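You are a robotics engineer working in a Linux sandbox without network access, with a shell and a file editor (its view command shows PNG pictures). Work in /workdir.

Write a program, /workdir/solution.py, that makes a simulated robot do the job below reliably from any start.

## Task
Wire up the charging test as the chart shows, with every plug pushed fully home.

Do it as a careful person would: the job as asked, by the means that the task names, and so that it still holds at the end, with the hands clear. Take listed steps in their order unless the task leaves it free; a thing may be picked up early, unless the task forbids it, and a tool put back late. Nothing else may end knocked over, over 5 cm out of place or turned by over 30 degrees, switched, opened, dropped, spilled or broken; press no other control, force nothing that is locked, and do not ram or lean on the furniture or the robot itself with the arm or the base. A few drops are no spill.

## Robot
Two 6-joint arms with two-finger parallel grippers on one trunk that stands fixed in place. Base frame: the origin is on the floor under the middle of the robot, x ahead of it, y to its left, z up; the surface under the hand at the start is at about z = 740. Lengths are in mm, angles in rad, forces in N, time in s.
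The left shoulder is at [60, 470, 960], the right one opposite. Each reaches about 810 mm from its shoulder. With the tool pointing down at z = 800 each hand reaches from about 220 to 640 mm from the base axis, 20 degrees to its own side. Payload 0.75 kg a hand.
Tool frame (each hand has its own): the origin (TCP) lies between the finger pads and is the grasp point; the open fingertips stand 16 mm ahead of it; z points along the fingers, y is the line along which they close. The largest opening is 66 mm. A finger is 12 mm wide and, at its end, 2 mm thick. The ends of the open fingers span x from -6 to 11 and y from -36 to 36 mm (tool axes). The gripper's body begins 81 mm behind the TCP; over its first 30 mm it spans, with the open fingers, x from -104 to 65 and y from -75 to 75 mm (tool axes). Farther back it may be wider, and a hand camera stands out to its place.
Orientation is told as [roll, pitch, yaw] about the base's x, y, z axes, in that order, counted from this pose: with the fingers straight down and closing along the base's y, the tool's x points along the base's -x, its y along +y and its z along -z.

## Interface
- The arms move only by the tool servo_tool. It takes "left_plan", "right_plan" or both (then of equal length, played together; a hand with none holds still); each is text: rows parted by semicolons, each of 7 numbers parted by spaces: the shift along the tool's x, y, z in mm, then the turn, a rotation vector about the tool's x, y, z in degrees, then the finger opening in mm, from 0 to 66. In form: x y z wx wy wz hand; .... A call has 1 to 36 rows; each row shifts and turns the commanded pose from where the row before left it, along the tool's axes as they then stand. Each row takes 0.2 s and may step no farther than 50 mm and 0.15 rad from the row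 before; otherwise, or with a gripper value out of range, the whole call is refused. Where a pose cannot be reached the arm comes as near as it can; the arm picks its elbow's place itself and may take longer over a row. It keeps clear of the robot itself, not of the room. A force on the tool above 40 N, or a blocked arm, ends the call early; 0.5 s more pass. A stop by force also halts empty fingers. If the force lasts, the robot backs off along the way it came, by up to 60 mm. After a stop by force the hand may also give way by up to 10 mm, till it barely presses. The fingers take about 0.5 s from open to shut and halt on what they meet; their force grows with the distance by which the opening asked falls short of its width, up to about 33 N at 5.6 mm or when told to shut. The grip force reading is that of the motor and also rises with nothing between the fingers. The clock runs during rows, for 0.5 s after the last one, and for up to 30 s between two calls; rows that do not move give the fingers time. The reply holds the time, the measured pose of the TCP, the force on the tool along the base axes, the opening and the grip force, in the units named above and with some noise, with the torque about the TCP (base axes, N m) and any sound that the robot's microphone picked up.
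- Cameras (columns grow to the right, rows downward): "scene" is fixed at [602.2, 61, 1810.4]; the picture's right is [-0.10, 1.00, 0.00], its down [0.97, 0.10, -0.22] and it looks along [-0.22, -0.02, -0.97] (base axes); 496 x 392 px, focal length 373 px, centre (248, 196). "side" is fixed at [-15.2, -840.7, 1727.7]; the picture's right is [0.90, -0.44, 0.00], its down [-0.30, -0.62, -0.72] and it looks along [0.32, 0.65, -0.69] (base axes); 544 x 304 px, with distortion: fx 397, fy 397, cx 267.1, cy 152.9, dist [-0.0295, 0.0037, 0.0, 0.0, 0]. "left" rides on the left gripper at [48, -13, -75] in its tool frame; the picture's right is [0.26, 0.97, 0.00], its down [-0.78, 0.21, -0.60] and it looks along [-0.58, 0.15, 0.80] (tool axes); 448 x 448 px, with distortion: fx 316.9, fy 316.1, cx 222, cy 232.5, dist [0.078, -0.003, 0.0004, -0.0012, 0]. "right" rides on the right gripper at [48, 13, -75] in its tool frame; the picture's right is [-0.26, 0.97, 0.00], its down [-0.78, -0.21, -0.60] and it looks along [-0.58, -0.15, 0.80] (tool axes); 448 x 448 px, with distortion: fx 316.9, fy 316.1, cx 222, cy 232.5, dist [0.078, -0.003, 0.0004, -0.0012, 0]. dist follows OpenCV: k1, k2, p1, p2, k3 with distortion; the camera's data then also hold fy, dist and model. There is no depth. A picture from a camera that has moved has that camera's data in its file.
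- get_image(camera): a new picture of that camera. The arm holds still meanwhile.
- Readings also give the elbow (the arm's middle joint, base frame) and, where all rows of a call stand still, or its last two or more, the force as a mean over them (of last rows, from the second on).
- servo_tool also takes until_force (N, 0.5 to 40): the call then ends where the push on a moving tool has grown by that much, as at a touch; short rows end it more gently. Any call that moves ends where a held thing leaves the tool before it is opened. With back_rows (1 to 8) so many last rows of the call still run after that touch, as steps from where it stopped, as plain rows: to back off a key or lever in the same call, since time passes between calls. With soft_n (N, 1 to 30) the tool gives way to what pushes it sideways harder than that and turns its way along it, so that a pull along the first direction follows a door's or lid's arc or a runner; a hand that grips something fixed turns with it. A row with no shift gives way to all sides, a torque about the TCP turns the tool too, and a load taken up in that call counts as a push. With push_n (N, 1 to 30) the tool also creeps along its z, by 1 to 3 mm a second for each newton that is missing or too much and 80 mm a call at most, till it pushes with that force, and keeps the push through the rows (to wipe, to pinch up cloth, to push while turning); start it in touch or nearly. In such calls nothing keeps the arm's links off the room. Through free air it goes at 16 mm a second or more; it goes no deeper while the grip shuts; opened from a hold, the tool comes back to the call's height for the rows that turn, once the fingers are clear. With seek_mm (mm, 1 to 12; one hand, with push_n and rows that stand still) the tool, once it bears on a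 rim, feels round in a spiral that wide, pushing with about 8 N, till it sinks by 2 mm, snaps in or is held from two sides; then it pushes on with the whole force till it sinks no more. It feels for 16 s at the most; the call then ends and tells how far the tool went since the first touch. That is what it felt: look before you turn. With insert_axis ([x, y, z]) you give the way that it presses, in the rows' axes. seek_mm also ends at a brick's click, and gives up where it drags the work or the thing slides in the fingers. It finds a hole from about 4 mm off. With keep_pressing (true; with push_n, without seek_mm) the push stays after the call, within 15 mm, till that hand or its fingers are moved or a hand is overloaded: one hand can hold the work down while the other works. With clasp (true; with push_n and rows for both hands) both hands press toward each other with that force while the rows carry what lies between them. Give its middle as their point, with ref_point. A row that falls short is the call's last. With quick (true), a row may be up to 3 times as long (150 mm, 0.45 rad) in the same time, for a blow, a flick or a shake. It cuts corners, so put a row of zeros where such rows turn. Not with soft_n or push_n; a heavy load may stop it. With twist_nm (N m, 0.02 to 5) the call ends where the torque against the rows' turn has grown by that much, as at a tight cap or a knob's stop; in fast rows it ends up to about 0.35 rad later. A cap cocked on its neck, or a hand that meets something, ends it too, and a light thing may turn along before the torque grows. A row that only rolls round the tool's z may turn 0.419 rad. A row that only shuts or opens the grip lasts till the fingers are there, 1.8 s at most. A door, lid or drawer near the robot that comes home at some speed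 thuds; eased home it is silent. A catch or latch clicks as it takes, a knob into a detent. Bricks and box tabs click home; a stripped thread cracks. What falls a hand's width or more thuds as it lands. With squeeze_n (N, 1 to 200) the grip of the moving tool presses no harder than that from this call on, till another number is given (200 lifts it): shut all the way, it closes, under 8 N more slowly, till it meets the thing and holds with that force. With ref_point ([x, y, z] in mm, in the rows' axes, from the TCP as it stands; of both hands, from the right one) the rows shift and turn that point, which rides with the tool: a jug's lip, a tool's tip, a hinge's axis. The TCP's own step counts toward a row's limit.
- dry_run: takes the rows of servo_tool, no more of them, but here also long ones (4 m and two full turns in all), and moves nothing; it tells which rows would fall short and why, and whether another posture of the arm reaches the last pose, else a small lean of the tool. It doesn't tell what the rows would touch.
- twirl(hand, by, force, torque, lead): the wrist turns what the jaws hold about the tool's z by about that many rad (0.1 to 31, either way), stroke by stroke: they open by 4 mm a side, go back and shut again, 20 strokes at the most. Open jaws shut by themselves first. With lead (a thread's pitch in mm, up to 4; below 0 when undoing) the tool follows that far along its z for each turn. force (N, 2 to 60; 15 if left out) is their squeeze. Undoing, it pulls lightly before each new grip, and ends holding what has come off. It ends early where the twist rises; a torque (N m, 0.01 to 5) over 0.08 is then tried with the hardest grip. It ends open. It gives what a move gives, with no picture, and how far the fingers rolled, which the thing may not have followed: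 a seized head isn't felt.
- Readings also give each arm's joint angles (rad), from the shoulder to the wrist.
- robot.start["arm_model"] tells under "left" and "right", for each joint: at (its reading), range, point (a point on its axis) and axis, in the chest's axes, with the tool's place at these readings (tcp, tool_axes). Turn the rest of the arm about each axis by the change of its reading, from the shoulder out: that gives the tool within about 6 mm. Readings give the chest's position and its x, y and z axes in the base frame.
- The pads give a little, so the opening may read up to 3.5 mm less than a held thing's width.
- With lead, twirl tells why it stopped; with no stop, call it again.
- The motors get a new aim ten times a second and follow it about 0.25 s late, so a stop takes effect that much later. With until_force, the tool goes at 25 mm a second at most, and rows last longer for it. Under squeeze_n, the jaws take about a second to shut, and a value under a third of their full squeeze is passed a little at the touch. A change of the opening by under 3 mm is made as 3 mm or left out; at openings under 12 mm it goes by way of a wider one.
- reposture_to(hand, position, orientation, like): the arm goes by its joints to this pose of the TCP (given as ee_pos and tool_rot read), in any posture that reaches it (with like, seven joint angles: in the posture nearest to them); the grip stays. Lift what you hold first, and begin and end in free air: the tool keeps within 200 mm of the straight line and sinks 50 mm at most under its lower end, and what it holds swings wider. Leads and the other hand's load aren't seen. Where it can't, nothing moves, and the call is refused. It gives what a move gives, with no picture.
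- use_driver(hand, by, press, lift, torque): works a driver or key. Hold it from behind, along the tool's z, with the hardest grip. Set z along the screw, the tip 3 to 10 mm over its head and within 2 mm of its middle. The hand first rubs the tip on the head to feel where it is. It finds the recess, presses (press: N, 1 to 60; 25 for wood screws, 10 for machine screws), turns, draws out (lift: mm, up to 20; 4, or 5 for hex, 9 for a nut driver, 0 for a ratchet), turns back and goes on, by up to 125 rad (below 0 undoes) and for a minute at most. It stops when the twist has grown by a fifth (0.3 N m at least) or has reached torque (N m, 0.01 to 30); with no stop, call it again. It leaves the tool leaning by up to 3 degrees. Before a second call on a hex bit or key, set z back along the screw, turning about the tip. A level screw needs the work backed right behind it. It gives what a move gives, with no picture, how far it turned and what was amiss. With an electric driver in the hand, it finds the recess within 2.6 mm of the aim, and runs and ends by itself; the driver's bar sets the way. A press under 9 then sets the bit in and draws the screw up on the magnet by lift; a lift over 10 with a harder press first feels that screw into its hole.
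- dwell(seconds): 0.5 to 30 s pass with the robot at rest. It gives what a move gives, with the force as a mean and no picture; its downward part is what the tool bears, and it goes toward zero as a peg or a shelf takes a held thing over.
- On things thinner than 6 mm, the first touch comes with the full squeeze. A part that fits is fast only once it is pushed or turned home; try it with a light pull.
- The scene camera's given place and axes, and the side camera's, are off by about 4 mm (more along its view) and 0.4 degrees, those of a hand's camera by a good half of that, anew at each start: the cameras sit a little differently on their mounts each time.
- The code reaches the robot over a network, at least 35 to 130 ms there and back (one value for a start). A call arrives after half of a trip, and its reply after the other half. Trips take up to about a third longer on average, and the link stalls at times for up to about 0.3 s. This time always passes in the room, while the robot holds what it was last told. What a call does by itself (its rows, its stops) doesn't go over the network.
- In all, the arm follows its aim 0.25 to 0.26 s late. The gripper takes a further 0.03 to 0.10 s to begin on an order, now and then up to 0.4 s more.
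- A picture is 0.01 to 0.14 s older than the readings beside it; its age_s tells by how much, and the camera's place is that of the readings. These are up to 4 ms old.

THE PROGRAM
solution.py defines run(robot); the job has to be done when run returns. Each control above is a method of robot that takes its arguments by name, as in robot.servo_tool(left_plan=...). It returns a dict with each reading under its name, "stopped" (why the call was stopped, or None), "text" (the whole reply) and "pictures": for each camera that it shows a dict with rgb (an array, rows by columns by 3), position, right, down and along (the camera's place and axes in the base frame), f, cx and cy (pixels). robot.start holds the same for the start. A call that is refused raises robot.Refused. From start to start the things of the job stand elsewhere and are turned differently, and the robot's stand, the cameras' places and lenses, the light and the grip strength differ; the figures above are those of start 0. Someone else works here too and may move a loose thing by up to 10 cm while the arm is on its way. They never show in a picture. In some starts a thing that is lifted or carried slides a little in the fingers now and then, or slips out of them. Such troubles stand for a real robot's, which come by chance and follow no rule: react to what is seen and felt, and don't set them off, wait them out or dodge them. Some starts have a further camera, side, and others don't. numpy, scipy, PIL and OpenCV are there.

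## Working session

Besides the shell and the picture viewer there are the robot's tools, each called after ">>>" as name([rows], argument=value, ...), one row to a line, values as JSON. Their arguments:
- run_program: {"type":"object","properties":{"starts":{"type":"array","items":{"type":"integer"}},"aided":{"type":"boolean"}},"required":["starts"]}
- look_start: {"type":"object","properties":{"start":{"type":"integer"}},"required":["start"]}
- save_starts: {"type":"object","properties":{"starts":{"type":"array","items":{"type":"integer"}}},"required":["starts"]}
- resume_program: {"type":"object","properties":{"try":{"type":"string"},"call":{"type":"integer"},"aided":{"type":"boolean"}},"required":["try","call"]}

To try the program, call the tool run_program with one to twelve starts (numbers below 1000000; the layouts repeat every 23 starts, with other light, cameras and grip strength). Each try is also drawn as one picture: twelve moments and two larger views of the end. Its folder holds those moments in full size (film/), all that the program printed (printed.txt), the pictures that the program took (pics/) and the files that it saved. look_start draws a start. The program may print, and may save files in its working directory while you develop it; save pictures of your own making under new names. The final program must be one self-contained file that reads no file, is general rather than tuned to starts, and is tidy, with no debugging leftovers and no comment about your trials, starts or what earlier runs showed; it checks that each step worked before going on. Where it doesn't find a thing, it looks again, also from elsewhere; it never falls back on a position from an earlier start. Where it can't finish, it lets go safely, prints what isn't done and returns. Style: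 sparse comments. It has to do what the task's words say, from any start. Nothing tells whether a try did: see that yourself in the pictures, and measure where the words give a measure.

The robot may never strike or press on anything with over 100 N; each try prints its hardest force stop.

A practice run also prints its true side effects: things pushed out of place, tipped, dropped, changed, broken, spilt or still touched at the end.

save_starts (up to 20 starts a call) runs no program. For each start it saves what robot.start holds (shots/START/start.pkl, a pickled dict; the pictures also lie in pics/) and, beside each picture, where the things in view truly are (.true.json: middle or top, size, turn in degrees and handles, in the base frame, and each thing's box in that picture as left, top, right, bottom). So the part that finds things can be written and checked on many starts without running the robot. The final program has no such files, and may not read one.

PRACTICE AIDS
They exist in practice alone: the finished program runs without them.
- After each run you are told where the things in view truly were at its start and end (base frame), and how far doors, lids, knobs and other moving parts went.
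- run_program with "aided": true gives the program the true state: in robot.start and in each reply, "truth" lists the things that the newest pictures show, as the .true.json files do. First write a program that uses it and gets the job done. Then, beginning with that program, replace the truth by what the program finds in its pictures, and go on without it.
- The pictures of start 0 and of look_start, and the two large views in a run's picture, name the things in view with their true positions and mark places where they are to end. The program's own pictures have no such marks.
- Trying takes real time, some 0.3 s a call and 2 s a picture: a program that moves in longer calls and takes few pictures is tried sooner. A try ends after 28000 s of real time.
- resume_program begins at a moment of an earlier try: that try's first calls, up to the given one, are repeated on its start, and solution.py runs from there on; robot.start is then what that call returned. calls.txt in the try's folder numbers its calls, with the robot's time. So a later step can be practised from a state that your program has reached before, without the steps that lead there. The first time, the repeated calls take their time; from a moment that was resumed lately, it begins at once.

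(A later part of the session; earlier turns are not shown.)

```bash
cd /workdir && cp -r src src_027 && cat st.sh sh.sh && W=150 ./sh.sh 027 10 0 900 | head -300
```

```text
#!/bin/bash
# st.sh run : compact status per start
for d in /workdir/runs/$1*; do echo "== $(basename $d)"; grep "SEATED\|UNPLUG\|TROUBLE\|STAGE\|REVISIT\|REPRESS\|REFUSED\|Error\|pop\|REPLY [^N]\|PHONE" $d/say.txt | sed 's/ phone//;s/REPLY None//;s/REPLY stopped.*/STOP/;s/\(REFUSED .\).*/\1/;s/\(STAGE\).*/\1/;s/\(PHONE .\).*/\1/;s/SEATED /+/' | tr '\n' ' '; echo; echo "taps $(grep -c 'tap aim' $d/say.txt)"; done
#!/bin/bash
# sh.sh run start from to
awk -v a=$3 -v b=$4 -F'[][]' '$2+0>=a && $2+0<=b' runs/$1*_start$2/say.txt | sed 's/np.float64//g;s/array//g;s/  */ /g;s/\[ /[/g' | grep -v "${5:-candidate}" | cut -c1-${W:-170}
[0] mounts [0.9722222222222222, 1.0] row 0.8367854356765747 [540. -92. 740. 0.]
[10] calibrated left 3 [541.08 -97.98 740.06 -0.01 0.11 -0.14 0. -0.05 -0.06 0. 0.24 -0.02 -0. ] [0.74 -0.06 0.1 -1.2 -2.38 0.5 ]
[20] calibrated right 3 [538.25 -102.58 740.65 -0.01 0.1 -0.08 0. -0.13 0.04 -0. 0.22 0.09 -0. ] [0.78 0.43 -0.54 -3.14 1.05 -4.6 ]
[20] stations 1559 [('right', ([-220, -360, 240])), ('left', ([-160, 280, 240])), ('right', ([-100, -200, 240])), ('right', ([-220, -40, 240])), ('lef
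[37] lead (([-148., -136.]), 14, 0.83) (([-173., -35.]), 13, 0.86) cost 65 margin 10
[37] lead (([-55., -335.]), 3, 0.87) (([-47., -439.]), 0, 0.86) cost 21 margin 54
[37] lead (([-117., 196.]), -8, 0.97) (([-142., 96.]), -9, 0.86) cost 9 margin 39
[37] lead (([-76., 290.]), 26, 0.97) (([-29., 197.]), 25, 0.98) cost 8 margin 39
[37] lead (([-78., 153.]), -25, 0.87) (([-116., 53.]), -29, 0.86) cost 14 margin 36
[37] plan [(2.4, -34, 'HUB IN'), (2.4, -334, 'METER OUT'), (2.5, 153, 'HUB 3'), (3.0, 196, 'HUB 3')]
[37] option direct HUB IN [-172.6 -34.51 5.38] 0.3
[37] ===== HUB IN [-21. -39.9 36. ] 0.0 cost 0.3 (([-105. , -146.65, 5.5 ]), -31) [([-93.14, -135.69, 355. ]), ([-47. , -174.9, 355. ]), ([-52. , -39.
[37] pick right round [-172.6 -34.51 5.38] 13 (40, 0, -2, 7, 0) mess 0.0 cost 0.0 out [0. 0. 0.] [1.11 0.2 2.16 -1.05 0.58 1.87]
[40] above 0.95 True [1.08 -0.01 -0.44 -2.4 -0.3 0.23]
[45] at miss 0.5 share 0.94 [-0.78 -0.08 -0.01 0.48 0.09 0.25] [-0.29 0.39 -0.22 -0.08 -0.13 0.19] [-2.6 -3.8 3.9]
[46] width 9.8 11.0
[47] hand 1.00 [0.08 -0.18 -0.05 0.11 0.05 0.15] w 9.8
[47] absorb right n 97 blur 1.0 share 0.61
[53] hand 1.00 [0.02 0.05 0.18 -0.06 -1.02 -0.32] w 9.8
[56] lined [-3.84 -0.41 -0.4 ]
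[57] touch 2.0 [0.64 1.17 -0.68] [-5.6 -4.8 2.4]
[57] tap aim [0. 0. 0.]
[58] press 10 [4.54 -0.09 -0.42] [-11. -2.2 0.7]
[59] press 15 [6.79 -0.34 -0.66] [-16.5 -2.8 1.5]
[60] REPLY None ['heard: snap']
[60] press 19 [10.78 -0.46 -0.13] [-14.5 0.8 -2.2]
[64] gap HUB IN 0.89 0.78 out -0.7 skew 2 [0.63 0.38]
[64] SEATED HUB IN
[68] absorb right n 154 blur 1.7 share 0.55
[70] gap HUB IN 0.98 0.85 out 0.2 skew 0 [0.32 0.03]
[70] lead ('HUB IN', 0, 1.0) (([-111., -149.]), -31, 0.7) cost -47 margin 122
[70] option direct 0.0
[70] ===== SUPPLY OUT [-21. -119.85 36. ] 0.0 cost 0.0 None [([-110.78, -149.35, 150. ]), ([-52. , -119.85, 150. ])]
[70] pick right round [-110.78 -149.35 5.37] -31 (40, 0, -2, 7, 0) mess 0.0 cost 0.0 out [0. 0. 0.] [0.92 0.31 1.98 -0.82 0.97 2.11]
[72] above 0.93 True [1.8 -1.41 -0.39 -2.65 1.23 0.17]
[76] at miss 1.0 share 0.83 [-0.37 0.01 -0.25 0.26 -0. 0.29] [-0.68 0.71 -0.08 0.2 0.08 0.06] [0.4 1.6 2.4]
[77] width 9.8 11.0
[78] hand 1.00 [0.02 -0.17 0.33 -0.01 -0.03 -0.14] w 9.8
[78] absorb right n 128 blur 0.9 share 0.63
[83] hand 0.94 [0.03 0.06 0.07 -0.1 -0.23 0.06] w 9.8
[85] absorb right n 181 blur 1.3 share 0.69
[88] lined [-3.74 0.38 -0.94]
[89] touch 2.0 [1.51 0.26 0.56] [-4.9 -3.2 2.3]
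[90] touch 5.0 [2.86 -0.18 -0.19] [-7.2 -4.9 3.1]
[90] tap aim [0. 0. 0.]
[91] press 10 [4.8 -0.25 -0.3 ] [-10.1 -2.2 0.5]
[92] press 15 [6.96 -0.4 -0.43] [-14.7 -1. 0.2]
[93] REPLY None ['heard: snap']
[93] press 19 [10.43 -0.55 -0.43] [-15.4 -0.6 -3.4]
[97] gap SUPPLY OUT 0.78 0.55 out -1.0 skew 1 [0.75 0.42]
[97] SEATED SUPPLY OUT
[101] absorb right n 164 blur 1.6 share 0.55
[114] gap HUB IN 0.98 0.87 out 0.1 skew 0 [0.32 0.04]
[114] gap SUPPLY OUT 1.00 0.81 out 0.3 skew 1 [-0.12 0.05]
[114] lead (([-55., -335.]), 3, 0.88) (([-48., -438.]), 0, 0.87) cost 13 margin 62
[114] lead (([-117., 196.]), -8, 0.97) (([-142., 97.]), -8, 0.85) cost 1 margin 69
[114] lead (([-76., 290.]), 26, 0.98) (([-29., 197.]), 24, 0.98) cost -1 margin 76
[114] lead (([-78., 153.]), -24, 0.86) (([-116., 53.]), -27, 0.87) cost 6 margin 53
[114] plan [(2.4, -334, 'METER OUT'), (2.4, 153, 'HUB 3'), (2.9, 196, 'HUB 3'), (4.1, 289, 'HUB 3')]
[114] option direct METER OUT [-55.39 -334.85 4.05] 3.3
[114] option direct YELLOW phone [-47.85 -438.47 3.66] 3.1
[114] option direct HUB 3 [-77.52 153.3 4.36] 3.1
[114] option direct METER IN [-115.78 52.98 3.86] 2.6
[114] option direct HUB 3 [-116.54 196.1 4.24] 2.6
[114] option direct METER IN [-141.85 97.29 3.85] 1.1
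[114] ===== METER IN [-19.5 -197.8 36. ] 0.0 cost 1.1 (([-184.5, -120.8, 4.5]), 69) [([-93.08, 213.93, 377.5 ]), ([-153.58, -79.97, 377.5 ]), ([-50.5,
[114] pick right narrow [-141.85 97.29 3.85] -8 (40, 0, -2, 7, 0) mess 0.0 cost 0.1 out [0. 0. 0.] [1.22 0.72 1.26 -0.71 1.13 1.79]
[117] above 0.97 True [2.46 -2.29 -0.64 -0.5 0.92 -3.07]
[122] at miss 1.3 share 0.84 [-0.32 -0.12 0.48 -0.03 -0.19 0.81] [0.33 0.24 1.14 0.07 -0.24 -0.14] [-1.1 -1.4 4.1]
[123] width 12.0 13.0
[124] hand 1.00 [-0.17 0.07 -0.06 -0.35 -0.05 0.24] w 12.0
[124] absorb right n 89 blur 0.9 share 0.51
[130] hand 1.00 [0.03 0.04 -0.01 -0.02 -1.5 -0.12] w 11.8
[132] hand 1.00 [0.07 -0.08 0.07 0.04 -0.87 0.01] w 11.8
[133] lined [-3.48 -0.23 -0.27]
[134] touch 2.0 [1.34 -0.28 -0.46] [-4.5 -2. 2.6]
[135] touch 5.0 [2.81 0.54 -0.54] [-8.7 -2.8 4.4]
[135] tap aim [0. 0. 0.]
[136] press 10 [3.72 0.64 -0.68] [-14.4 -2. 2.9]
[137] press 15 [4.89 -0.13 -0.55] [-17.4 -1.8 1. ]
[138] press 19 [5.69 -0.2 -0.61] [-19.5 -1.1 -0.1]
[139] REPLY None ['heard: snap']
[139] press 23 [8.96 -0.55 -0.62] [-19.6 -0.5 -2.4]
[143] absorb right n 363 blur 1.3 share 0.70
[143] gap METER IN 0.96 1.00 out -1.2 skew 1 [0.67 0.62]
[143] SEATED METER IN
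[145] absorb right n 149 blur 1.5 share 0.49
[149] gap METER IN 0.79 0.92 out 0.7 skew 2 [-0.18 0.06]
[149] gap SUPPLY OUT 1.00 0.78 out 0.4 skew 1 [-0.01 0.07]
[149] lead (([-192., -132.]), 73, 0.81) ('METER IN', 0, 1.0) cost -41 margin 116
[149] lead (([-55., -335.]), 2, 0.88) (([-48., -439.]), -2, 0.85) cost 23 margin 52
[149] lead (([-77., 291.]), 34, 0.82) (([-29., 198.]), 34, 0.83) cost 53 margin 22
[149] lead (([-77., 155.]), -28, 0.82) (([-116., 53.]), -28, 0.86) cost 37 margin 38
[149] option direct 0.0
[149] ===== HUB 3 [-21. 0.05 36. ] 0.0 cost 0.0 None [([-191.93, -132.08, 150. ]), ([-52. , 0.05, 143.07])]
[149] pick right wide [-191.93 -132.08 4.17] 73 (40, 0, -2, 7, 0) mess 0.0 cost 0.0 out [0. 0. 0.] [0.31 -0.01 2.47 1.27 0.57 -1.89]
[151] above 0.92 True [0.8 2.35 -0.6 0.12 1.48 -0.86]
[155] at miss 1.6 share 0.98 [0.18 0.18 0.2 0.38 -0.02 0.29] [0.96 0.43 1.06 0.1 -0.46 0.51] [0.8 -0.1 2.5]
[156] width 15.8 17.0
[157] hand 0.87 [0.07 0.2 1.25 0.15 -0.1 -0.13] w 15.8
[157] absorb right n 61 blur 1.0 share 0.57
[162] hand 0.91 [-0.1 -0.06 -0.19 0.03 0.91 0.17] w 15.8
[164] hand 1.00 [-0.03 -0.02 -0.01 0.01 -0.4 0.06] w 15.8
[167] lined [-3.67 0.16 -0.03]
[168] touch 2.0 [1.45 -0.08 -0.26] [-5.6 -5.5 2.1]
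[169] touch 5.0 [2.88 1.73 -0.85] [-7. -5.8 2.6]
[169] tap aim [0. 0. 0.]
[170] press 10 [3.25 2.02 -1.99] [-17.7 -6.7 3.5]
[171] press 15 [3.34 1.91 -2.13] [-23.7 -8.8 3.6]
[172] press 19 [3.53 1.85 -2.16] [-29.8 -9.2 4.3]
[174] hand 0.91 [-0.02 0.01 -0.01 -0. -0.06 -0.03] w 15.8
[175] lined [-3.09 0.22 0.57]
[176] touch 2.0 [0.76 1.61 -1.12] [-7.8 -6.2 3. ]
[176] tap aim [2.23 -0.16 -0.54]
[177] press 10 [3.01 1.95 -2.21] [-17.5 -8.8 2.6]
[178] press 15 [3.25 1.88 -2.31] [-22.8 -5.4 4.1]
[179] press 19 [3.37 1.89 -2.25] [-26.3 -6.7 3.6]
[181] hand 0.83 [-0.02 0.04 -0.02 0.07 -0.09 -0.03] w 15.8
[182] lined [-3.3 0.01 0.57]
[183] touch 2.0 [1.01 1.29 0.2 ] [-6.9 -5.8 3.6]
[183] tap aim [2.11 -0.15 -1.52]
[184] press 10 [5.61 -0.06 -1.35] [-14.7 -4.5 1.9]
[185] press 15 [7.74 -0.56 -1.18] [-20. -7.7 2.3]
[186] REPLY None ['heard: snap']
[186] press 19 [12.12 -1.05 -1.01] [-17.8 -1.1 -1.2]
[190] gap HUB 3 0.98 0.88 out -0.8 skew 1 [0.68 0.63]
[190] SEATED HUB 3
[194] absorb right n 155 blur 1.5 share 0.50
[207] gap HUB 3 0.95 0.86 out 0.4 skew 1 [0.4 0.1]
[207] gap HUB IN 1.00 0.83 out 0.1 skew 0 [0.35 0.03]
[207] gap METER IN 0.82 0.92 out 1.0 skew 1 [-0.34 0.05]
[207] gap SUPPLY OUT 1.00 0.81 out 0.5 skew 1 [-0.04 0.06]
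[207] lead (([-55., -335.]), 3, 0.89) (([-48., -438.]), 0, 0.87) cost 13 margin 62
[207] lead (([-76., 290.]), 26, 0.97) (([-29., 197.]), 25, 0.96) cost 0 margin 75
[207] lead (([-78., 153.]), -24, 0.85) (([-116., 53.]), -26, 0.87) cost 7 margin 68
[207] plan [(1.4, -334, 'METER OUT'), (4.4, 153, 'HUB 1'), (5.1, 289, 'HUB 1'), (7.7, 153, 'HUB 2')]
[207] option direct METER OUT [-55.46 -334.87 4.05] 3.3
[207] option direct YELLOW phone [-47.67 -438.15 3.67] 3.1
[207] ===== YELLOW phone [-19.59 -317.94 35.8 ] 0.0 cost 3.1 (([-157.6 , -211.21, 4.5 ]), 56) [([-93.08, -352.7 , 377.5 ]), ([-123.69, -200.79, 377.5 
[207] pick right narrow [-47.67 -438.15 3.67] 0 (40, 0, -2, 7, 0) mess 0.0 cost 1.9 out [0. 0. 0.] [-0.28 0.06 2.38 -1.66 -0.19 1.58]
[211] above 0.95 True [0.85 0. -0.82 -2.36 0.59 1.58]
[215] at miss 1.0 share 0.91 [-0.22 0.28 0.16 -0.06 -0.27 1.64] [-0.68 0.23 0.65 0.08 0.09 0.12] [-8.1 0.9 9.7]
[216] width 12.0 13.0
[217] hand 0.83 [-0.15 0.1 0.14 0.16 -0.16 1.33] w 12.0
[223] hand 0.88 [0.16 -0.23 0.56 0.12 -0.93 -0.2 ] w 11.8
[225] hand 0.94 [0.02 0.11 0.06 -0.04 -1.16 -0.17] w 11.8
[227] lined [-3.53 0.31 -0.48]
[228] touch 2.0 [1.37 0.05 -0.38] [-6. -0.9 2.6]
[229] touch 5.0 [2.82 0.02 -0.57] [-12.2 -1. 6.9]
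[229] tap aim [0. 0. 0.]
[230] press 10 [4.29 -0.09 -0.39] [-12.9 1. 1.4]
[231] press 15 [5.59 -0.1 -0.38] [-18.5 0.8 3.7]
[232] REPLY None ['heard: snap']
[232] press 19 [9.15 -0.27 1.42] [-22.4 2. 3.8]
[236] gap YELLOW phone 1.00 0.69 out -0.3 skew 1 [0.26 -0.18]
[236] SEATED YELLOW phone
[244] gap METER IN 0.79 0.92 out 0.8 skew 1 [-0.31 0.05]
[244] gap YELLOW phone 1.00 0.78 out -0.6 skew 1 [0.42 0.01]
[244] lead (([-166., -203.]), 61, 0.77) ('YELLOW phone', 0, 1.0) cost -36 margin 111
[244] option direct 0.3
[244] ===== METER OUT [-21. -237.85 36. ] 0.0 cost 0.3 None [([-165.78, -202.8 , 62. ]), ([-52. , -237.85, 62. ])]
[244] pick right wide [-165.78 -202.8 4.14] 61 (40, 0, -2, 7, 0) mess 0.2 cost 0.3 out [0. 0. 0.] [0.08 -0.06 2.53 -1.85 -0.61 1.22]
[247] absorb right n 189 blur 1.0 share 0.52
[247] above 0.93 True [1.02 1.65 -0.53 -1.03 -1.56 -0.34]
[252] at miss 1.0 share 1.00 [0.32 0.49 0.15 0.38 -0.02 0.12] [-0.51 0.01 0.9 -0.18 -0.01 0.05] [-6.5 -1.2 8.5]
[253] width 16.0 17.0
[254] hand 0.92 [0.2 -0.01 0.39 0.2 0.42 0.81] w 16.0
[254] absorb right n 172 blur 1.0 share 0.55
[259] hand 1.00 [0.18 0.19 0.42 0.33 -0.15 -0.48] w 16.0
[261] hand 1.00 [-0.03 -0.06 -0.03 -0.09 0.33 0.1 ] w 16.0
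[262] lined [-3.38 0.14 -0.07]
[263] touch 2.0 [1.45 0.01 -1.09] [-5.6 -0.9 2.6]
[264] touch 5.0 [3.6 0.29 -0.95] [-9.4 -2.8 4.9]
[264] tap aim [0. 0. 0.]
[265] press 10 [4.72 -0.05 -1.1 ] [-14.4 -1.5 2.1]
[266] press 15 [6.49 -0.42 -1.27] [-17.1 -1.2 1.7]
[267] press 19 [9.32 -0.45 -1.14] [-15.8 0.2 0. ]
[268] REPLY None ['heard: snap']
[268] press 23 [11.77 -0.72 -1.51] [-27.4 0.3 5.4]
[272] absorb right n 308 blur 1.2 share 0.54
[272] gap METER OUT 1.00 1.00 out -1.0 skew 1 [0.47 0.64]
[272] SEATED METER OUT
[278] absorb right n 156 blur 1.5 share 0.53
[280] absorb right n 871 blur 1.1 share 0.65
[282] absorb right n 456 blur 1.4 share 0.67
[291] gap HUB 3 0.92 0.86 out 0.5 skew 1 [0.45 0.11]
[291] gap HUB IN 0.98 0.83 out 0.2 skew 0 [0.13 0.07]
[291] gap METER IN 0.82 0.93 out 0.8 skew 1 [-0.3 0.04]
[291] gap METER OUT 0.91 0.96 out 0.5 skew 2 [-0.23 0.1 ]
[291] gap SUPPLY OUT 1.00 0.81 out 0.5 skew 1 [-0.05 0.06]
[291] gap YELLOW phone 1.00 0.76 out -0.4 skew 1 [0.39 0.03]
[291] lead (([-76., 290.]), 26, 0.97) (([-29., 197.]), 25, 0.98) cost -1 margin 75
[291] lead (([-78., 153.]), -24, 0.86) (([-116., 53.]), -26, 0.87) cost 7 margin 62
[291] plan [(1.1, 153, 'HUB 1'), (1.8, 289, 'HUB 1'), (4.4, 153, 'HUB 2'), (4.5, 289, 'HUB 2')]
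[291] option direct HUB 1 [-77.6 153.25 4.35] 11.9
[291] option direct GREEN phone [-115.64 52.99 3.86] 2.9
[291] option direct HUB 1 [-76.13 289.64 4.27] 2.9
[291] option direct GREEN phone [-28.62 197.07 3.79] 2.9
[291] ===== GREEN phone [-19.56 163.24 35.8 ] -0.0 cost 2.9 (([-211.51, 189.54, 4.5 ]), 92) [([-75. , 153.25, 355. ]), ([-165.48, 203.56, 355. ]), ([-
[291] pick left narrow [-115.64 52.99 3.86] -26 (40, 0, -2, 7, 0) mess 0.0 cost 0.0 out [0. 0. 0.] [1.1 0.65 1.39 -0.69 0.68 1.12]
[293] above 1.00 True [1.33 -0.21 -0.37 1.03 -0.73 0.75]
[299] at miss 0.6 share 0.84 [-0.71 0.62 0.08 -0.1 0.07 -0.44] [-0.03 -0.47 0.37 -0.07 0.16 0.12] [0.2 0.1 4.6]
[300] width 12.0 13.0
[301] hand 0.88 [-0.12 -0.41 0.41 0.07 -0.09 0.66] w 12.0
[301] absorb left n 82 blur 1.5 share 0.33
[307] hand 0.83 [-0.15 0.06 0.01 0.06 -0.95 -0.37] w 11.8
[309] hand 1.00 [-0.25 -0.04 -0.42 0.04 -1.08 -0.01] w 11.8
[311] lined [-3.07 0.46 -0.09]
[312] touch 2.0 [1.38 -1.43 0.31] [-7.2 7.2 2.3]
[313] touch 5.0 [2.23 -4.13 0.59] [-6.7 6. 2.2]
[313] tap aim [0. 0. 0.]
[314] press 10 [2.4 -5.31 0.09] [-14.1 4.2 2.6]
[315] press 15 [2.6 -5.73 -0.01] [-23.4 9. 2. ]
[316] press 19 [2.71 -5.92 -0.36] [-27.9 8.6 3.6]
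[318] hand 1.00 [-0.11 0.05 -0.15 -0.01 -0.34 -0.01] w 11.8
[321] lined [-3.15 -1.27 1.31]
[322] touch 2.0 [0.65 -3.17 0.2 ] [-7.5 5.6 2.6]
[322] tap aim [1.41 0.11 -0.41]
[323] press 10 [2.56 -4.33 -0.77] [-16.7 7.9 2.6]
[324] press 15 [2.68 -4.78 -0.91] [-26.8 10.9 4.7]
[325] press 19 [2.47 -5.18 -0.82] [-31.1 11. 3.9]
[327] hand 1.00 [-0.02 -0.01 -0.03 -0.02 0.09 0.03] w 11.8
[330] lined [-3.6 -0.68 1.05]
[331] touch 2.0 [1.07 -1.61 -0.16] [-7. 7.8 2.7]
[331] tap aim [1.24 0.1 -1.37]
[332] press 10 [2.64 -1.97 -1.98] [-19.9 8.5 4.4]
[333] press 15 [2.78 -2.34 -2.08] [-23. 6.6 4.5]
[334] press 19 [3.34 -2.53 -1.25] [-29.3 12.4 5.2]
[335] REPLY None ['heard: snap']
[336] hand 1.00 [-0.08 0.01 -0.04 0.03 -1.5 -0.03] w 11.8
[336] absorb left n 108 blur 1.3 share 0.66
[336] PHONE 2 42 -15.992260398564785 -4.2529304016499205 10.836506911011734
[336] back phone [-16.56 0.04 -0. ]
[339] backed [6.06 0.63 2.54]
[344] lined [-5.84 -0.12 -0.48]
[345] touch 2.0 [-4.97 -0.59 -0.81] [-16.5 14.4 8.4]
[345] tap aim [1.7 0.14 0.49]
[348] PHONE 2 75 -11.902462638524343 -4.55296472402797 22.448848830063874
[348] gap GREEN phone 1.00 0.96 out -0.5 skew 0 [-0.1 -0.02]
[348] SEATED GREEN phone
[355] gap GREEN phone 0.96 0.96 out 0.2 skew 0 [0.13 0.06]
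[355] lead (([-219., 195.]), 94, 0.84) ('GREEN phone', 0, 1.0) cost -47 margin 122
[355] lead (([-76., 290.]), 26, 0.97) (([-29., 197.]), 25, 0.97) cost 0 margin 75
[355] option direct 0.4
[355] ===== HUB 1 [-21. 80. 36.] 0.0 cost 0.4 None [([-218.58, 195.2 , 150. ]), ([-52., 80., 150.])]
[355] pick right wide [-218.58 195.2 4.19] 94 (40, 0, -2, 7, 0) mess 0.2 cost 0.4 out [0. 0. 0.] [0.97 0.6 1.48 0.8 0.6 -1.1 ]
[357] above 0.95 True [-0.03 3.22 -0.51 0.34 -1.93 0.23]
[362] at miss 1.1 share 1.00 [-0.4 -0.29 0.35 0.44 -0.2 0.24] [0.2 0.04 1.09 0.14 -0.03 -0.25] [-2.3 -5.3 2.9]
[363] width 15.8 17.0
[364] hand 0.92 [-0.09 -0.51 0.28 0.33 -0.27 0.31] w 15.8
[369] hand 0.92 [-0.12 -0. -0.19 0.3 0.45 -0.18] w 16.0
[371] hand 0.96 [-0.06 -0.01 -0.04 0.1 -0.49 0.02] w 16.0
[374] lined [-3.61 0.98 0.02]
[375] touch 2.0 [1.93 1.43 -0.34] [-6.9 -8.3 3.2]
[376] touch 5.0 [2.24 2.27 -1.28] [-9. -10.8 3.4]
[376] tap aim [0. 0. 0.]
[377] press 10 [2.6 2.65 -1.78] [-14. -3.2 3. ]
[378] press 15 [2.7 2.51 -1.89] [-26. -11.5 4.1]
[379] press 19 [2.91 2.58 -1.88] [-28.2 -9. 4.3]
[381] hand 0.92 [-0.02 -0.03 0.01 0.08 0.07 0.01] w 15.8
[383] lined [-2.57 0.15 -0.4 ]
[384] touch 2.0 [0.38 1.54 -0.45] [-9.3 -9.3 3.4]
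[384] tap aim [1.61 -0.12 -0.42]
[385] press 10 [2.35 1.83 -1.48] [-12.8 -2.6 2.8]
[386] press 15 [2.36 1.79 -1.08] [-20.5 -4.6 4.8]
[387] press 19 [2.48 1.6 -1.08] [-30. -13.1 4.2]
[389] hand 0.84 [-0.01 -0.06 0.03 0.04 0.1 0.04] w 15.8
[390] lined [-2.56 0.51 0.09]
[391] touch 2.0 [0.78 2.4 -0.24] [-7.7 -9.1 2.7]
[391] tap aim [1.3 -0.1 -1.34]
[392] press 10 [2.45 2.49 -1.87] [-15.6 -5.2 3.3]
[393] press 15 [2.66 2.15 -1.76] [-26.2 -11.6 3.8]
[394] press 19 [2.87 2.04 -1.66] [-27.7 -10.2 3.1]
[396] hand 0.88 [-0.03 0. -0.01 0.05 -0.01 -0.04] w 15.8
[399] lined [-2.41 0.48 0.82]
[400] touch 2.0 [0.98 0.99 0.44] [-7.2 -9.8 0.9]
[400] tap aim [1.46 -0.11 0.62]
[401] press 10 [4.79 -0.75 0.24] [-12.6 -4.7 0.1]
[402] press 15 [6.67 -0.94 0.04] [-17.7 -5.5 -0.2]
[403] press 19 [7.76 -0.57 0.17] [-23.2 -5.9 0.6]
[404] REPLY None ['heard: snap']
[404] press 23 [11.34 -0.89 -0.31] [-29.9 -8.2 -0.2]
[408] gap HUB 1 0.90 0.84 out -0.9 skew 1 [0.41 0.43]
[408] SEATED HUB 1
[412] absorb right n 176 blur 1.5 share 0.49
[414] absorb right n 873 blur 1.1 share 0.64
[416] absorb right n 456 blur 1.4 share 0.66
[425] gap GREEN phone 0.98 0.96 out -0.0 skew 0 [0.19 0.05]
[425] gap HUB 1 0.86 0.86 out 0.3 skew 1 [-0.44 0.08]
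[425] gap HUB 3 0.95 0.87 out 0.5 skew 1 [0.43 0.1 ]
[425] gap HUB IN 1.00 0.83 out 0.2 skew 0 [0.33 0.04]
[425] gap METER IN 0.84 0.93 out 0.7 skew 1 [-0.43 0.05]
[425] gap METER OUT 0.91 0.96 out 0.5 skew 2 [-0.31 0.09]
[425] gap SUPPLY OUT 1.00 0.80 out 0.5 skew 1 [-0.08 0.06]
[425] gap YELLOW phone 0.91 0.77 out -0.3 skew 1 [0.3 0.03]
[425] lead (([-76., 289.]), 26, 0.97) (([-29., 197.]), 25, 0.98) cost 0 margin 75
[425] plan [(0.2, 289, 'HUB 2')]
[425] option direct HUB 2 [-76.27 289.42 4.25] None
[425] option direct RED phone [-28.71 196.96 3.88] 27.5
[425] option staged HUB 2 [-76.27 289.42 4.25] 10.3
```

```bash
cd /workdir && W=150 ./sh.sh 027 10 426 720 "candidate\|gap\|absorb" | head -170
```

```text
[427] above 1.00 True [1.64 0.81 0.08 0.92 0.66 1.46]
[432] at miss 1.2 share 0.86 [-0.82 -0.42 0.5 0.1 0.01 -0.46] [-0.25 -1.14 0.34 -0.02 -0.05 -0.06] [-3.9 3.6 2.9]
[433] width 16.0 17.0
[434] hand 1.00 [0.07 -0.55 0.43 1. -0.01 -0.21] w 16.0
[459] lead (([-141., 30.]), -45, 0.77) (([-235., -6.]), -45, 0.78) cost 20 margin 30
[459] plan [(0.5, 30, 'HUB 2')]
[459] option direct HUB 2 [-140.91 30.32 4.18] 13.6
[459] option direct RED phone [-234.62 -6.01 3.8 ] 10.0
[459] ===== RED phone [-19.45 255.25 35.8 ] -0.0 cost 10.0 (([-184.39, 281.56, 4.5 ]), 79) [([-119.69, 136.42, 377.5 ]), ([-149.36, 295.57, 377.5 ]), 
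[459] pick left narrow [-234.62 -6.01 3.8 ] -45 (24, 0, -2, 7, 0) mess 0.0 cost 1.4 out [0. 0. 0.] [1.22 0.74 1.12 -0.2 0.96 0.54]
[462] above 1.00 True [0.33 0.33 -0.64 0.33 -0.35 0.96]
[467] at miss 1.2 share 0.86 [0.27 0.16 -0.4 0.01 -0.25 0.06] [0.8 -0.87 0.07 0.05 -0.08 -0.03] [-4.2 10.9 3. ]
[468] width 12.0 13.0
[469] hand 1.00 [-0.49 0.16 -0.49 0.12 -0.22 1. ] w 12.0
[475] hand 0.96 [-0.24 -0.08 0.04 0.13 -1.77 -0.45] w 11.8
[477] hand 0.92 [-0.11 -0.04 -0.02 -0.02 -0.58 -0.14] w 11.8
[478] lined [-3.83 0.23 -0.46]
[479] touch 2.0 [1.25 -0.44 -0.87] [-7.8 4.8 1.8]
[480] touch 5.0 [2.89 -1.26 -0.68] [-9.2 5.2 2.6]
[480] tap aim [0. 0. 0.]
[481] press 10 [3.5 -1.37 -0.87] [-14.6 5.4 2.7]
[482] press 15 [5.35 -0.84 -0.88] [-21.6 7. 1.1]
[483] REPLY None ['heard: snap']
[483] press 19 [9.25 -0.86 0.07] [-21.5 1.9 0.2]
[487] SEATED RED phone
[493] lead (([-196., 297.]), 78, 0.76) ('RED phone', 0, 1.0) cost -43 margin 63
[493] option direct None
[493] STAGE HUB 2 [-200. 240. 4.29] 0.6 cost 12.4 None [([-195.52, 296.58, 150. ]), ([-200., 240., 150.])]
[493] pick left wide [-195.52 296.58 4.29] 78 (40, 0, -2, 7, 0) mess 0.2 cost 0.7 out [0. 0. 0.] [1.03 0.66 1.36 -0.43 1.7 2.47]
[495] above 0.92 True [2.04 3.91 0.41 -0.4 -1.88 1.16]
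[500] at miss 1.5 share 0.88 [-0.18 -0.26 -0.05 -0.15 -0.04 -0.45] [-1.49 -0.05 -0.3 0.22 0.18 -0.22] [-1.8 0. 3.8]
[501] width 16.0 17.0
[502] hand 1.00 [0.7 -0.21 0.07 0.27 0.44 0. ] w 16.0
[526] lead (([-199., 245.]), 54, 0.88) ('RED phone', 0, 1.0) cost -51 margin 126
[526] option direct 0.5
[526] ===== HUB 2 [-21. 40. 36.] 0.0 cost 0.5 None [([-199.09, 245. , 150. ]), ([-52. , 40. , 101.06])]
[526] pick right wide [-199.09 245. 4.36] 54 (40, 0, -2, 7, 0) mess 0.0 cost 0.5 out [0. 0. 0.] [1.2 0.7 1.29 -0.31 0.48 0.61]
[528] above 0.86 True [1.95 1.74 0.48 -1.92 -3.37 1.12]
[535] at miss 1.6 share 0.79 [-0.94 -0.97 1.06 -0.05 -0.23 0.42] [0.01 1.45 -0.38 0.22 -0.02 0.08] [0. -0.1 1.9]
[536] width 17.0 17.0
[537] hand 0.72 [-0.23 -0.35 -0.29 -0.96 -1.72 0.18] w 17.0
[542] hand 0.68 [-0.01 0.05 0.05 -0.33 0.07 -0.26] w 17.0
[542] wide 0.73 [0.23 0.11 0.07 -1.77 0.01 -0.54]
[544] hand 0.50 [-0.02 -0.07 0.01 -0.11 -0.28 0.06] w 17.0
[544] wide 0.85 [-1. 0.08 0.69 -3.4 1.03 0.68]
[545] lined [-3.29 0.67 -0.09]
[546] touch 2.0 [0.36 1.89 -0.18] [-6.8 -7. 2.2]
[546] tap aim [0. 0. 0.]
[547] press 10 [0.63 1.84 -0.36] [-17.7 -6.7 2.7]
[548] press 15 [0.91 1.85 -0.49] [-23.2 -8.9 3.7]
[549] press 19 [4.97 0.2 0.48] [-21.3 -4.3 2.1]
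[550] press 23 [5.26 0.02 0.28] [-30.9 -8.3 4. ]
[551] REPLY stopped in row 3 (right hand): the arm was blocked; the commanded pose is now the measured one ['stopped in row 3 (right hand): the arm wa
[551] press 27 [4.69 0.62 0.59] [-0.9 -0.2 3.7]
[553] hand 0.72 [0.03 0.18 -0.01 0.16 2.94 -0.39] w 16.0
[556] lined [-4.16 1.2 0.71]
[557] touch 2.0 [-0.91 1.74 0.52] [-12. -10.4 6.3]
[557] tap aim [3.39 -0.18 -0.88]
[558] press 10 [4.62 0.37 -0.27] [-14.9 -7. 1.8]
[559] press 15 [5.01 0.24 -0.5 ] [-21.7 -7.3 3. ]
[560] press 19 [5.22 0.1 -0.49] [-22.3 -3.5 4.4]
[562] hand 0.71 [0.01 0.06 0.08 0.17 0.27 -0.18] w 15.8
[563] lined [-3.24 -0.13 -0.18]
[564] touch 2.0 [-0.87 1.56 0.6 ] [-10.1 -9.9 6.1]
[564] tap aim [3.76 -0.19 -1.79]
[565] press 10 [4.82 0.3 -0.98] [-14.4 -5.4 3.4]
[566] press 15 [5.17 0.27 -1.06] [-20.5 -3.8 3.6]
[567] press 19 [5.27 0.08 -1.02] [-25.2 -6.1 3.3]
[569] hand 0.78 [-0.07 0.14 -0.03 0.17 -1.27 -0.34] w 15.8
[571] lined [-3.44 0.4 0.13]
[572] touch 2.0 [-1.04 1.39 -0.92] [-8.4 -7.7 4. ]
[572] tap aim [3.88 -0.17 0.21]
[573] press 10 [4.76 0.09 -0.5 ] [-13.1 -5.3 1.5]
[574] press 15 [5.07 -0.07 -0.57] [-20.2 -5.4 2. ]
[575] press 19 [5.24 -0.2 -0.61] [-25. -6.5 4.2]
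[577] hand 0.78 [-0.04 -0.21 0. 0.13 -0.36 -0.09] w 15.8
[578] lined [-3.35 -0.24 0.03]
[579] touch 2.0 [-1.65 0.64 0.18] [-13.3 -12.4 7.1]
[579] tap aim [3.91 1.03 -0.84]
[580] press 10 [5.01 0.14 -0.55] [-16. -6.7 3.4]
[581] press 15 [5.28 -0.12 -0.76] [-27.6 -10.3 5.3]
[582] press 19 [5.37 -0.17 -0.66] [-26.7 -7.9 3.7]
[584] hand 0.85 [-0.03 0.01 -0.03 0.16 0.01 -0.04] w 15.8
[585] lined [-3.34 -0.49 -0.16]
[586] touch 2.0 [-1.33 2.41 0.35] [-11.7 -10.6 6.2]
[586] tap aim [3.98 -1.38 -0.9 ]
[587] press 10 [4.47 -0.08 -0.63] [-16.4 -5.4 3.1]
[588] press 15 [4.85 -0.18 -0.66] [-24.3 -7.5 4.7]
[589] press 19 [5.16 -0.23 -0.64] [-26.3 -6.5 4.4]
[591] hand 0.81 [-0.04 -0.02 -0.05 0.17 0.07 -0.13] w 15.8
[592] lined [-3.23 -0.09 -0.29]
[593] touch 2.0 [-1.96 1.81 -0.83] [-9.9 -7.5 4.3]
[593] tap aim [3.93 -0.18 -2.88]
[594] press 10 [2.14 1.77 -4.14] [-15.6 -4.2 2.4]
[595] press 15 [2.31 1.68 -4.18] [-20.9 -5.3 3. ]
[596] press 19 [2.63 1.48 -4.54] [-26.6 -5.9 3.4]
[598] hand 0.77 [0. 0.01 0.01 0.17 -0.04 -0.04] w 15.8
[601] lined [-2.68 0.14 0.21]
[602] touch 2.0 [-0.15 1.17 -0.45] [-8. -7.1 3.1]
[602] tap aim [2.95 -0.13 1.34]
[603] press 10 [4.48 -0.17 -0.16] [-12.8 -3.1 -0.2]
[604] press 15 [5.04 -0.32 -0.23] [-20.4 -5.5 3. ]
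[605] press 19 [5.21 -0.41 -0.19] [-24.8 -6.5 4.1]
[605] TROUBLE the plug does not go in
[610] stations 1596 [('left', ([-280, 120, 200])), ('right', ([-160, -160, 200])), ('left', ([-160, 360, 200])), ('right', ([-160, -320, 200])), ('rig
[631] lead (([-100., 47.]), -7, 0.85) ('RED phone', 0, 1.0) cost -22 margin 53
[631] option direct 26.7
[631] ===== HUB 2 [-21. 40. 36.] 0.0 cost 26.7 None [([-100.06, 46.9 , 82.61]), ([-52. , 40. , 100.37])]
[631] pick right wide [-100.06 46.9 4.43] -7 (15, 0, 4, 7, 0) mess 5.6 cost 23.7 out [0. 0. 0.] [0.91 0.7 1.15 -0.19 1.15 1.22]
[634] above 0.56 True [2.38 -3. 0.49 -0.02 -0.41 4.58]
[641] at miss 1.5 share 0.33 [0.52 0.27 0.39 0.14 -0.02 0.07] [-0.45 1.31 0.27 0.15 0.15 -0.13] [-6.1 -7.2 1.5]
[642] width 17.0 17.0
[643] hand 0.27 [-0.41 0.33 -0.29 0.18 0.02 0.46] w 17.0
[643] wide 0.52 [-2.38 0.45 3.67 2.24 15.35 -0.92]
[643] TROUBLE the plug cannot be made out in the fingers
[645] stations 1480 [('left', ([-160, 440, 275])), ('right', ([-220, -360, 275])), ('right', ([-100, -160, 275])), ('left', ([-220, 160, 275])), ('rig
[664] lead (([-100., 48.]), -6, 0.81) ('RED phone', 0, 1.0) cost -29 margin 41
[664] option direct 24.9
[664] ===== HUB 2 [-21. 40. 36.] 0.0 cost 24.9 None [([-100.15, 48.23, 82.15]), ([-52. , 40. , 100.93])]
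[664] pick right wide [-100.15 48.23 4.43] -6 (15, 0, -2, 7, 0) mess 6.2 cost 18.9 out [0. 0. 0.] [0.92 0.68 1.18 -0.19 1.14 1.21]
[667] above 0.55 True [1.84 -2.67 0.53 -0.43 -0.24 4.47]
[673] at miss 2.3 share 0.27 [-0.15 0.41 -0.15 0.12 0.01 -0.6 ] [-1.74 0.19 -1.45 0.12 0.1 0.13] [-2.9 -2.7 4.5]
[673] TROUBLE the plug is not between the fingers
[690] lead (([-100., 47.]), -4, 0.97) ('RED phone', 0, 1.0) cost -31 margin 63
[690] option direct 30.4
[690] STAGE HUB 2 [-200. 210. 4.23] 0.6 cost 27.5 None [([-99.69, 46.55, 62. ]), ([-200., 210., 62.])]
[690] pick right wide [-99.69 46.55 4.23] -4 (40, 1, 0, 5.5, 12) mess 2.0 cost 12.9 out [0. 0. 0.] [0.67 0.43 1.77 0.98 0.65 -1.47]
[698] width 0.0 4.0
```

```bash
cd /workdir && cat taps.py; ./st.sh 027; ls runs | tail -30; nproc; free -g
```

```text
import re,glob,sys,numpy as np
np.set_printoptions(precision=1,suppress=True,linewidth=200,sign=' ')
A=lambda s:np.array(s.split(),float)
def taps(pats):
    out=[]
    for pat in pats:
      for f in sorted(glob.glob(f'runs/{pat}*/say.txt')):
        cur=None
        for l in open(f):
            if '=====' in l: sock=l.split('===== ')[1].strip();n=0
            m=re.match(r'\[(\d+)\] pick (\w+) (\w+) .*?\((-?\d+),',l)
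            if m: arm,kind,tilt=m[2],m[3],int(m[4]);q=A(l.split('[')[-1].strip(']\n'))
            m=re.match(r'\[(\d+)\]\s+tap aim \[(.*?)\] drift \[(.*?)\] from \[(.*?)\] landed \[(.*?)\] \[(.*?)\]',l)
            if m: cur=dict(run=f.split('/')[1],i=int(m[1]),sock=sock,arm=arm,kind=kind,tilt=tilt,n=n,aim=A(m[2]),drift=A(m[3]),frm=A(m[4]),land=A(m[5]),F=A(m[6]),press=[],hit=0,q=q);out.append(cur);n+=1
            m=re.match(r'\[(\d+)\]\s+press (\d+) \[(.*?)\]',l)
            if m and cur: cur['press'].append(A(m[3]))
            if 'snap' in l and cur: cur['hit']=1
            if 'gap' in l: cur=None
    return out
if __name__=='__main__':
    T=taps(sys.argv[1:])
    for k in ('round','wide','narrow'):
        for t in T:
            if t['kind']==k and (k=='round' or not t['hit']): print(t['run'][1:3],t['run'][9:],t['i'],t['sock'][:9],t['arm'][0],t['tilt'],t['n'],'HIT ' if t['hit'] else 'miss','from',t['frm'],'land',t['land'],np.array([p[0] for p in t['press']]),'q4 %.1f'%t['q'][4])
        H=[t for t in T if t['kind']==k and t['n']==0];print(k,len(H),np.mean([t['hit'] for t in H]))
        for arm in ('left','right'):
            L=np.array([t['land'] for t in H if t['hit'] and t['arm']==arm])
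            if len(L): print('  ',arm,len(L),L.mean(0),L.std(0))
== 027_start0
[68] +HUB IN [106] +SUPPLY OUT [152] +METER OUT [190] +YELLOW [236] +HUB 3 [243] STAGE [304] +METER IN [348] +HUB 1 [384] +GREEN [430] +RED [470] +HUB 2 
taps 11
== 027_start10
[64] +HUB IN [97] +SUPPLY OUT [143] +METER IN [190] +HUB 3 [236] +YELLOW [272] +METER OUT [336] PHONE 2 [348] PHONE 2 [348] +GREEN [408] +HUB 1 [425] STAGE [487] +RED [493] STAGE [551] STOP [605] TROUBLE the plug does not go in [643] TROUBLE the plug cannot be made out in the fingers [673] TROUBLE the plug is not between the fingers [690] STAGE [733] TROUBLE the fingers did not shut on the plug alone [754] STAGE [791] STAGE [794] TROUBLE the plug does not lie where it was seen [813] STAGE [817] TROUBLE the plug does not lie where it was seen [836] STAGE [867] STAGE [877] TROUBLE the fingers did not shut on the plug alone [898] STAGE [905] TROUBLE the plug is not between the fingers 
taps 25
== 027_start11
[65] +HUB IN [101] +SUPPLY OUT [148] +METER OUT [181] +YELLOW [230] +HUB 3 [268] +METER IN [335] +HUB 1 [370] +GREEN [416] +HUB 2 [425] STAGE [495] +RED 
taps 14
== 027_start19
[63] +HUB IN [92] +SUPPLY OUT [136] +METER IN [182] +HUB 3 [226] +YELLOW [259] +METER OUT [308] +HUB 1 [344] +GREEN [388] +RED [394] STAGE [508] +HUB 2 
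taps 18
== 027_start3
[66] +HUB IN [97] +SUPPLY OUT [145] +METER OUT [178] +YELLOW [230] +HUB 3 [260] +METER IN [303] +HUB 1 [310] STAGE [372] +GREEN [418] +HUB 2 [475] +RED 
taps 13
== 027_start8
[13] PHONE 3 [67] +HUB IN [105] +SUPPLY OUT [149] PHONE 3 [149] +METER OUT [214] +YELLOW [259] +HUB 3 [297] +METER IN [360] +GREEN [395] +HUB 1 [440] +RED [471] +HUB 2 
taps 15
015_start2
015_start7
016_start0
016_start7
017_start1
017_start10
017_start13
017_start3
017_start9
018_start10
018_start11
018_start3
018_start8
019_start3
020_start3
021_start3
022_start3
023_start11
024_start0
024_start7
025_start3
026_start13
026_start17
026_start22
027_start0
027_start10
027_start11
027_start19
027_start3
027_start8
2
               total        used        free      shared  buff/cache   available
Mem:               3           0           3           0           0           3
Swap:              0           0           0
```

```bash
cd /workdir && cat src/x_res.py src/y3.py; head -50 src/y2.py; cat zoom.py pv.py
```

```text
def restore(robot, name, call):
    import pickle
    L = pickle.load(open('/workdir/runs/%s/log.pkl' % name, 'rb'))
    now, robot.start = robot.start, L[0]
    job = Job(robot)
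    cell, j = job.cell, call
    while L[j].get('doubt') is None: j -= 1
    cell.belief.x, cell.belief.doubt, cell.seated = L[call]['x'].copy(), L[j]['doubt'].copy(), set(L[call]['seated'])
    job.tried = set(cell.seated)
    j = call
    while 'left_ee_pos' not in L[j]: j -= 1
    for h, arm in cell.arms.items():
        arm.read(L[j]); arm.mount = L[call]['mount'][h]; arm.restart(L[call]['aim'][h][0].copy()); arm.opening = min(arm.width, OPEN)
    return job


def truth_of(job, kind, near):
    for cam in ('side', 'scene'):
        if cam in job.cell.robot.start['pictures']:
            r = job.cell.call('get_image', camera=cam)
            things = r['truth']['things'] if isinstance(r['truth'], dict) else r['truth']
            c = [(placed(np.array(t['centre']), inverse(job.cell.belief.bench())), t) for t in things if t['name'].startswith(kind)]
            c = [x for x in c if norm(x[0][:2] - near) < 150 and all(norm(x[0] - o) > 12 for o in job.others) and norm(x[0] - job.hold.pose()[0]) > 25]
            if c:
                p, t = min(c, key=lambda x: norm(x[0][:2] - near))
                return p.round(0), 'yaw', round(math.degrees(wrap(math.radians(t['yaw'] + 90)))), 'tilt', t['tilt']
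    return (None,)


def run(robot):
    job = Job(robot)
    cell = job.cell
    job.calibrate()
    job.look_around(240)
    found = job.find_leads(job.open_links())
    mode = int(abs(robot.start['left_ee_pos'][0]) * 10) % 1 or MODES.get(round(cell.belief.x[0] / 50), 0)
    if mode == 0:
        lead = min((l for l in found if l[0].kind == 'wide'), key=lambda l: l[0].pose[0][1])
        plug, socket, side = lead[0], 'METER OUT', -1
    elif mode == 1:
        lead = max((l for l in found if l[0].kind == 'wide'), key=lambda l: l[0].pose[0][1])
        plug, socket, side = lead[1], 'RED phone', 1
    else:
        lead = next(l for l in found if l[0].kind == 'round')
        plug, socket, side = max(lead[:2], key=lambda p: p.pose[0][1]), 'SUPPLY OUT', -1
    log('mode', mode)
    job.others = [p.pose[0] for l in found if l is not lead for p in l[:2]]
    _, way = Planner(job, plug, socket).direct()
    hold = job.pick(way)
    arm = hold.arm
    goal = at_height(hold.facing(socket, -STAND_OFF), 40)
    last = plug.mate.pose[0][:2]
    cases = [(-190, 100, 0, 0), (-190, 100, 30, 0), (-190, 100, 30, 0.4), (-190, 100, 30, -0.4), (-130, 120, 30, 0), (-130, 120, 30, 0.4), (-130, 120, 30, -0.4),
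             (-190, 40, 0, 0), (-190, 10, 0, 0), (-230, 100, 0, 0), (-230, 40, 0, 0), (-150, 30, 0, 0), (-70, 130, 0, 0), (-190, -20, 0, 0), (-190, 100, 0, 0)]
    for x, dy, pitch, yaw in cases:
        R = turn(yaw * side) @ rod(-EY * math.radians(pitch))
        off = turn(yaw * side) @ [55 - 0.6 * pitch, 0, 0]
        spot = np.array([x, goal[0][1] + dy * side, 0])
        land = spot + off + EZ * (335 + 0.7 * pitch), R
        top = np.r_[last + [55, 0], 345], np.eye(3)
        e = arm.ease([hold.tool(p) for p in (top, land, goal)])
        if e < 0.05:
            top = land
            e = arm.ease([hold.tool(p) for p in (top, land, goal)])
        if e < 0.05:
            log('skip', x, dy, pitch, yaw, e)
            continue
        hold.carry(top, step=25)
        hold.move(land, step=15, rest=8)
        a = truth_of(job, plug.mate.kind, spot[:2])
        hold.carry(goal, step=20)
        b = truth_of(job, plug.mate.kind, spot[:2])
        log('RESULT', x, dy, pitch, yaw, 'hang', a[0] is not None and (a[0] - land[0]) @ turn(yaw * side), a[1:], 'lies', b[0] is not None and b[0] - EY * goal[0][1], b[1:])
        last = spot[:2] if b[0] is None else b[0][:2]
    if mode != 1:
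        hold.insert(socket)
        log('inserted', cell.snaps)
        hold.release()
        way.grasp.plug = cell.plug_in(socket)
        cell.look(arm)
        hold = job.hold = pinch(arm, way.grasp)
        hold.look(0.7, [2, 0.5, 2])
        for force in (10, 15, 20, 25, 30):
            r = hold.move(shifted(hold.pose(), -EX * 2), push=-force, ramp=2)
            log('pull', force, hold.tip(socket), arm.force, cell.pops, arm.width)
            if cell.pops:
                break
        hold.move(hold.facing(socket, -STAND_OFF), ramp=2)
        hold.look(1, [2, 2, 2])
    job.recover()

MODES = {11: 0, 10: 1, 9: 2}


def truth_of(job, kind, near):
    for cam in ('side', 'scene'):
        if cam in job.cell.robot.start['pictures']:
            r = job.cell.call('get_image', camera=cam)
            things = r['truth']['things'] if isinstance(r['truth'], dict) else r['truth']
            c = [(placed(np.array(t['centre']), inverse(job.cell.belief.bench())), t) for t in things if t['name'].startswith(kind)]
            c = [x for x in c if norm(x[0][:2] - near) < 130 and all(norm(x[0] - o) > 12 for o in job.others)]
            if c:
                p, t = min(c, key=lambda x: norm(x[0][:2] - near))
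                return p.round(0), 'yaw', round(math.degrees(wrap(math.radians(t['yaw'] + 90)))), 'tilt', t['tilt']
    return (None,)


def run(robot):
    job = Job(robot)
    cell = job.cell
    job.calibrate()
    job.look_around(240)
    found = job.find_leads(job.open_links())
    lead = min((l for l in found if l[0].kind == 'wide'), key=lambda l: l[0].pose[0][1])
    job.others = [p.pose[0] for l in found if l is not lead for p in l[:2]]
    k = int(abs(lead[0].pose[0][0])) % 2
    plug, socket, side = (lead[0], 'METER OUT', -1)
    _, way = Planner(job, plug, socket).direct()
    hold = job.pick(way)
    arm = hold.arm
    end = at_height(hold.facing(socket, -STAND_OFF), 40)
    last = plug.mate.pose[0][:2]
    for x, dy, shift in [(x, dy, 0) for x in (-190, -140, -100) for dy in (-200, -150, -100, -60)] + [(x, dy, -170) for x in (-190, -130) for dy in (100, 160)] + [(-140, -150, 0)]:
        goal = shifted(end, EY * shift)
        land = np.array([x + 55, goal[0][1] + dy, 345]), np.eye(3)
        top = np.r_[last + [55, 0], 345], np.eye(3)
        e = arm.ease([hold.tool(p) for p in (top, land, goal)])
        if e < 0.05:
            log('skip', x, dy, e)
            continue
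        hold.carry(top, step=25)
        hold.move(land, step=20, rest=3)
        a = truth_of(job, 'narrow', land[0][:2] - [55, 0])
        hold.carry(goal, step=20)
        b = truth_of(job, 'narrow', land[0][:2] - [55, 0])
        log('RESULT', x, dy, 'hang', a[0] is not None and a[0] - land[0], a[1:], 'lies', b[0] is not None and b[0] - EY * goal[0][1], b[1:])
        last = land[0][:2] - [55, 0] if b[0] is None else b[0][:2]
    job.recover()
import sys,glob,cv2,numpy as np
from rep import sheet
ims=[]
for spec in sys.argv[1:]:
    run,s,*ii=spec.split(':')
    for i in ii:
        f=glob.glob(f'runs/{run}*_start{s}/s_{int(i):04d}_*')[0];im=cv2.imread(f)
        m=(im[...,0]>150)&(im[...,2]>150)&(im[...,1]<90);c=np.argwhere(m).mean(0)[::-1] if m.any() else (448,448)
        im=cv2.getRectSubPix(im,(220,220),tuple(map(float,c)));im=(255*(im/255.)**0.55).astype(np.uint8)
        im=cv2.resize(im,None,fx=1.4,fy=1.4,interpolation=cv2.INTER_CUBIC);cv2.putText(im,s+' '+f.split('s_')[-1][:-4],(3,16),0,.55,(0,255,255),1);ims.append(im)
sheet(ims,5)
from tools import *
import sys
def files(run,s,a,b,kinds=None):
    f=sorted(glob.glob(f'/workdir/runs/{run}*_start{s}/s_*.jpg'))
    return [x for x in f if a<=int(x.split('s_')[-1][:4])<=b and (not kinds or any(k in x for k in kinds))]
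def tile(f,w=400,h=330):
    im=cv2.imread(f)
    if 'survey' not in f: im=im[120:880,:]
    k=min(w/im.shape[1],h/im.shape[0]);return cv2.resize(im,None,fx=k,fy=k,interpolation=cv2.INTER_AREA)
def view(fs,cols=4,w=400,h=330): mont([tile(f,w,h) for f in fs],'v/a.jpg',cols,labels=[f.split('_start')[-1] for f in fs])
if __name__=='__main__':
    a=sys.argv[1:];fs=[]
    for spec in a:
        p=spec.split(':');fs+=files(p[0],p[1],int(p[2]),int(p[3]),p[4].split(',') if len(p)>4 else ['above','_at','hand','after'])
    view(fs,*((2,780,290) if 'survey' in fs[0] else (5,310,270) if len(fs)>12 else ()))
```

```bash
cd /workdir && ls runs/027_start10 | grep -v "^s_" ; tail -5 runs/027_start10/printed.txt; cat start0/pics/000_scene.true.json 2>/dev/null | head -c 1500; ls shots | head -30; ls exp; grep -l -i "upside\|tilt" runs/02*/say.txt
```

```text
calls.txt
film
film.png
log.pkl
pics
printed.txt
say.txt
solution.py
Not done: HUB 2 to RED phone
0
1
10
11
12
13
14
15
16
17
18
19
2
20
21
22
23
24
25
26
27
28
29
3
30
31
32
33
34
35
x1.py
x2.py
x3.py
x4.py
y1.py
y2.py
runs/021_start3/say.txt
runs/024_start0/say.txt
runs/024_start7/say.txt
runs/026_start13/say.txt
runs/026_start17/say.txt
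runs/026_start22/say.txt
```

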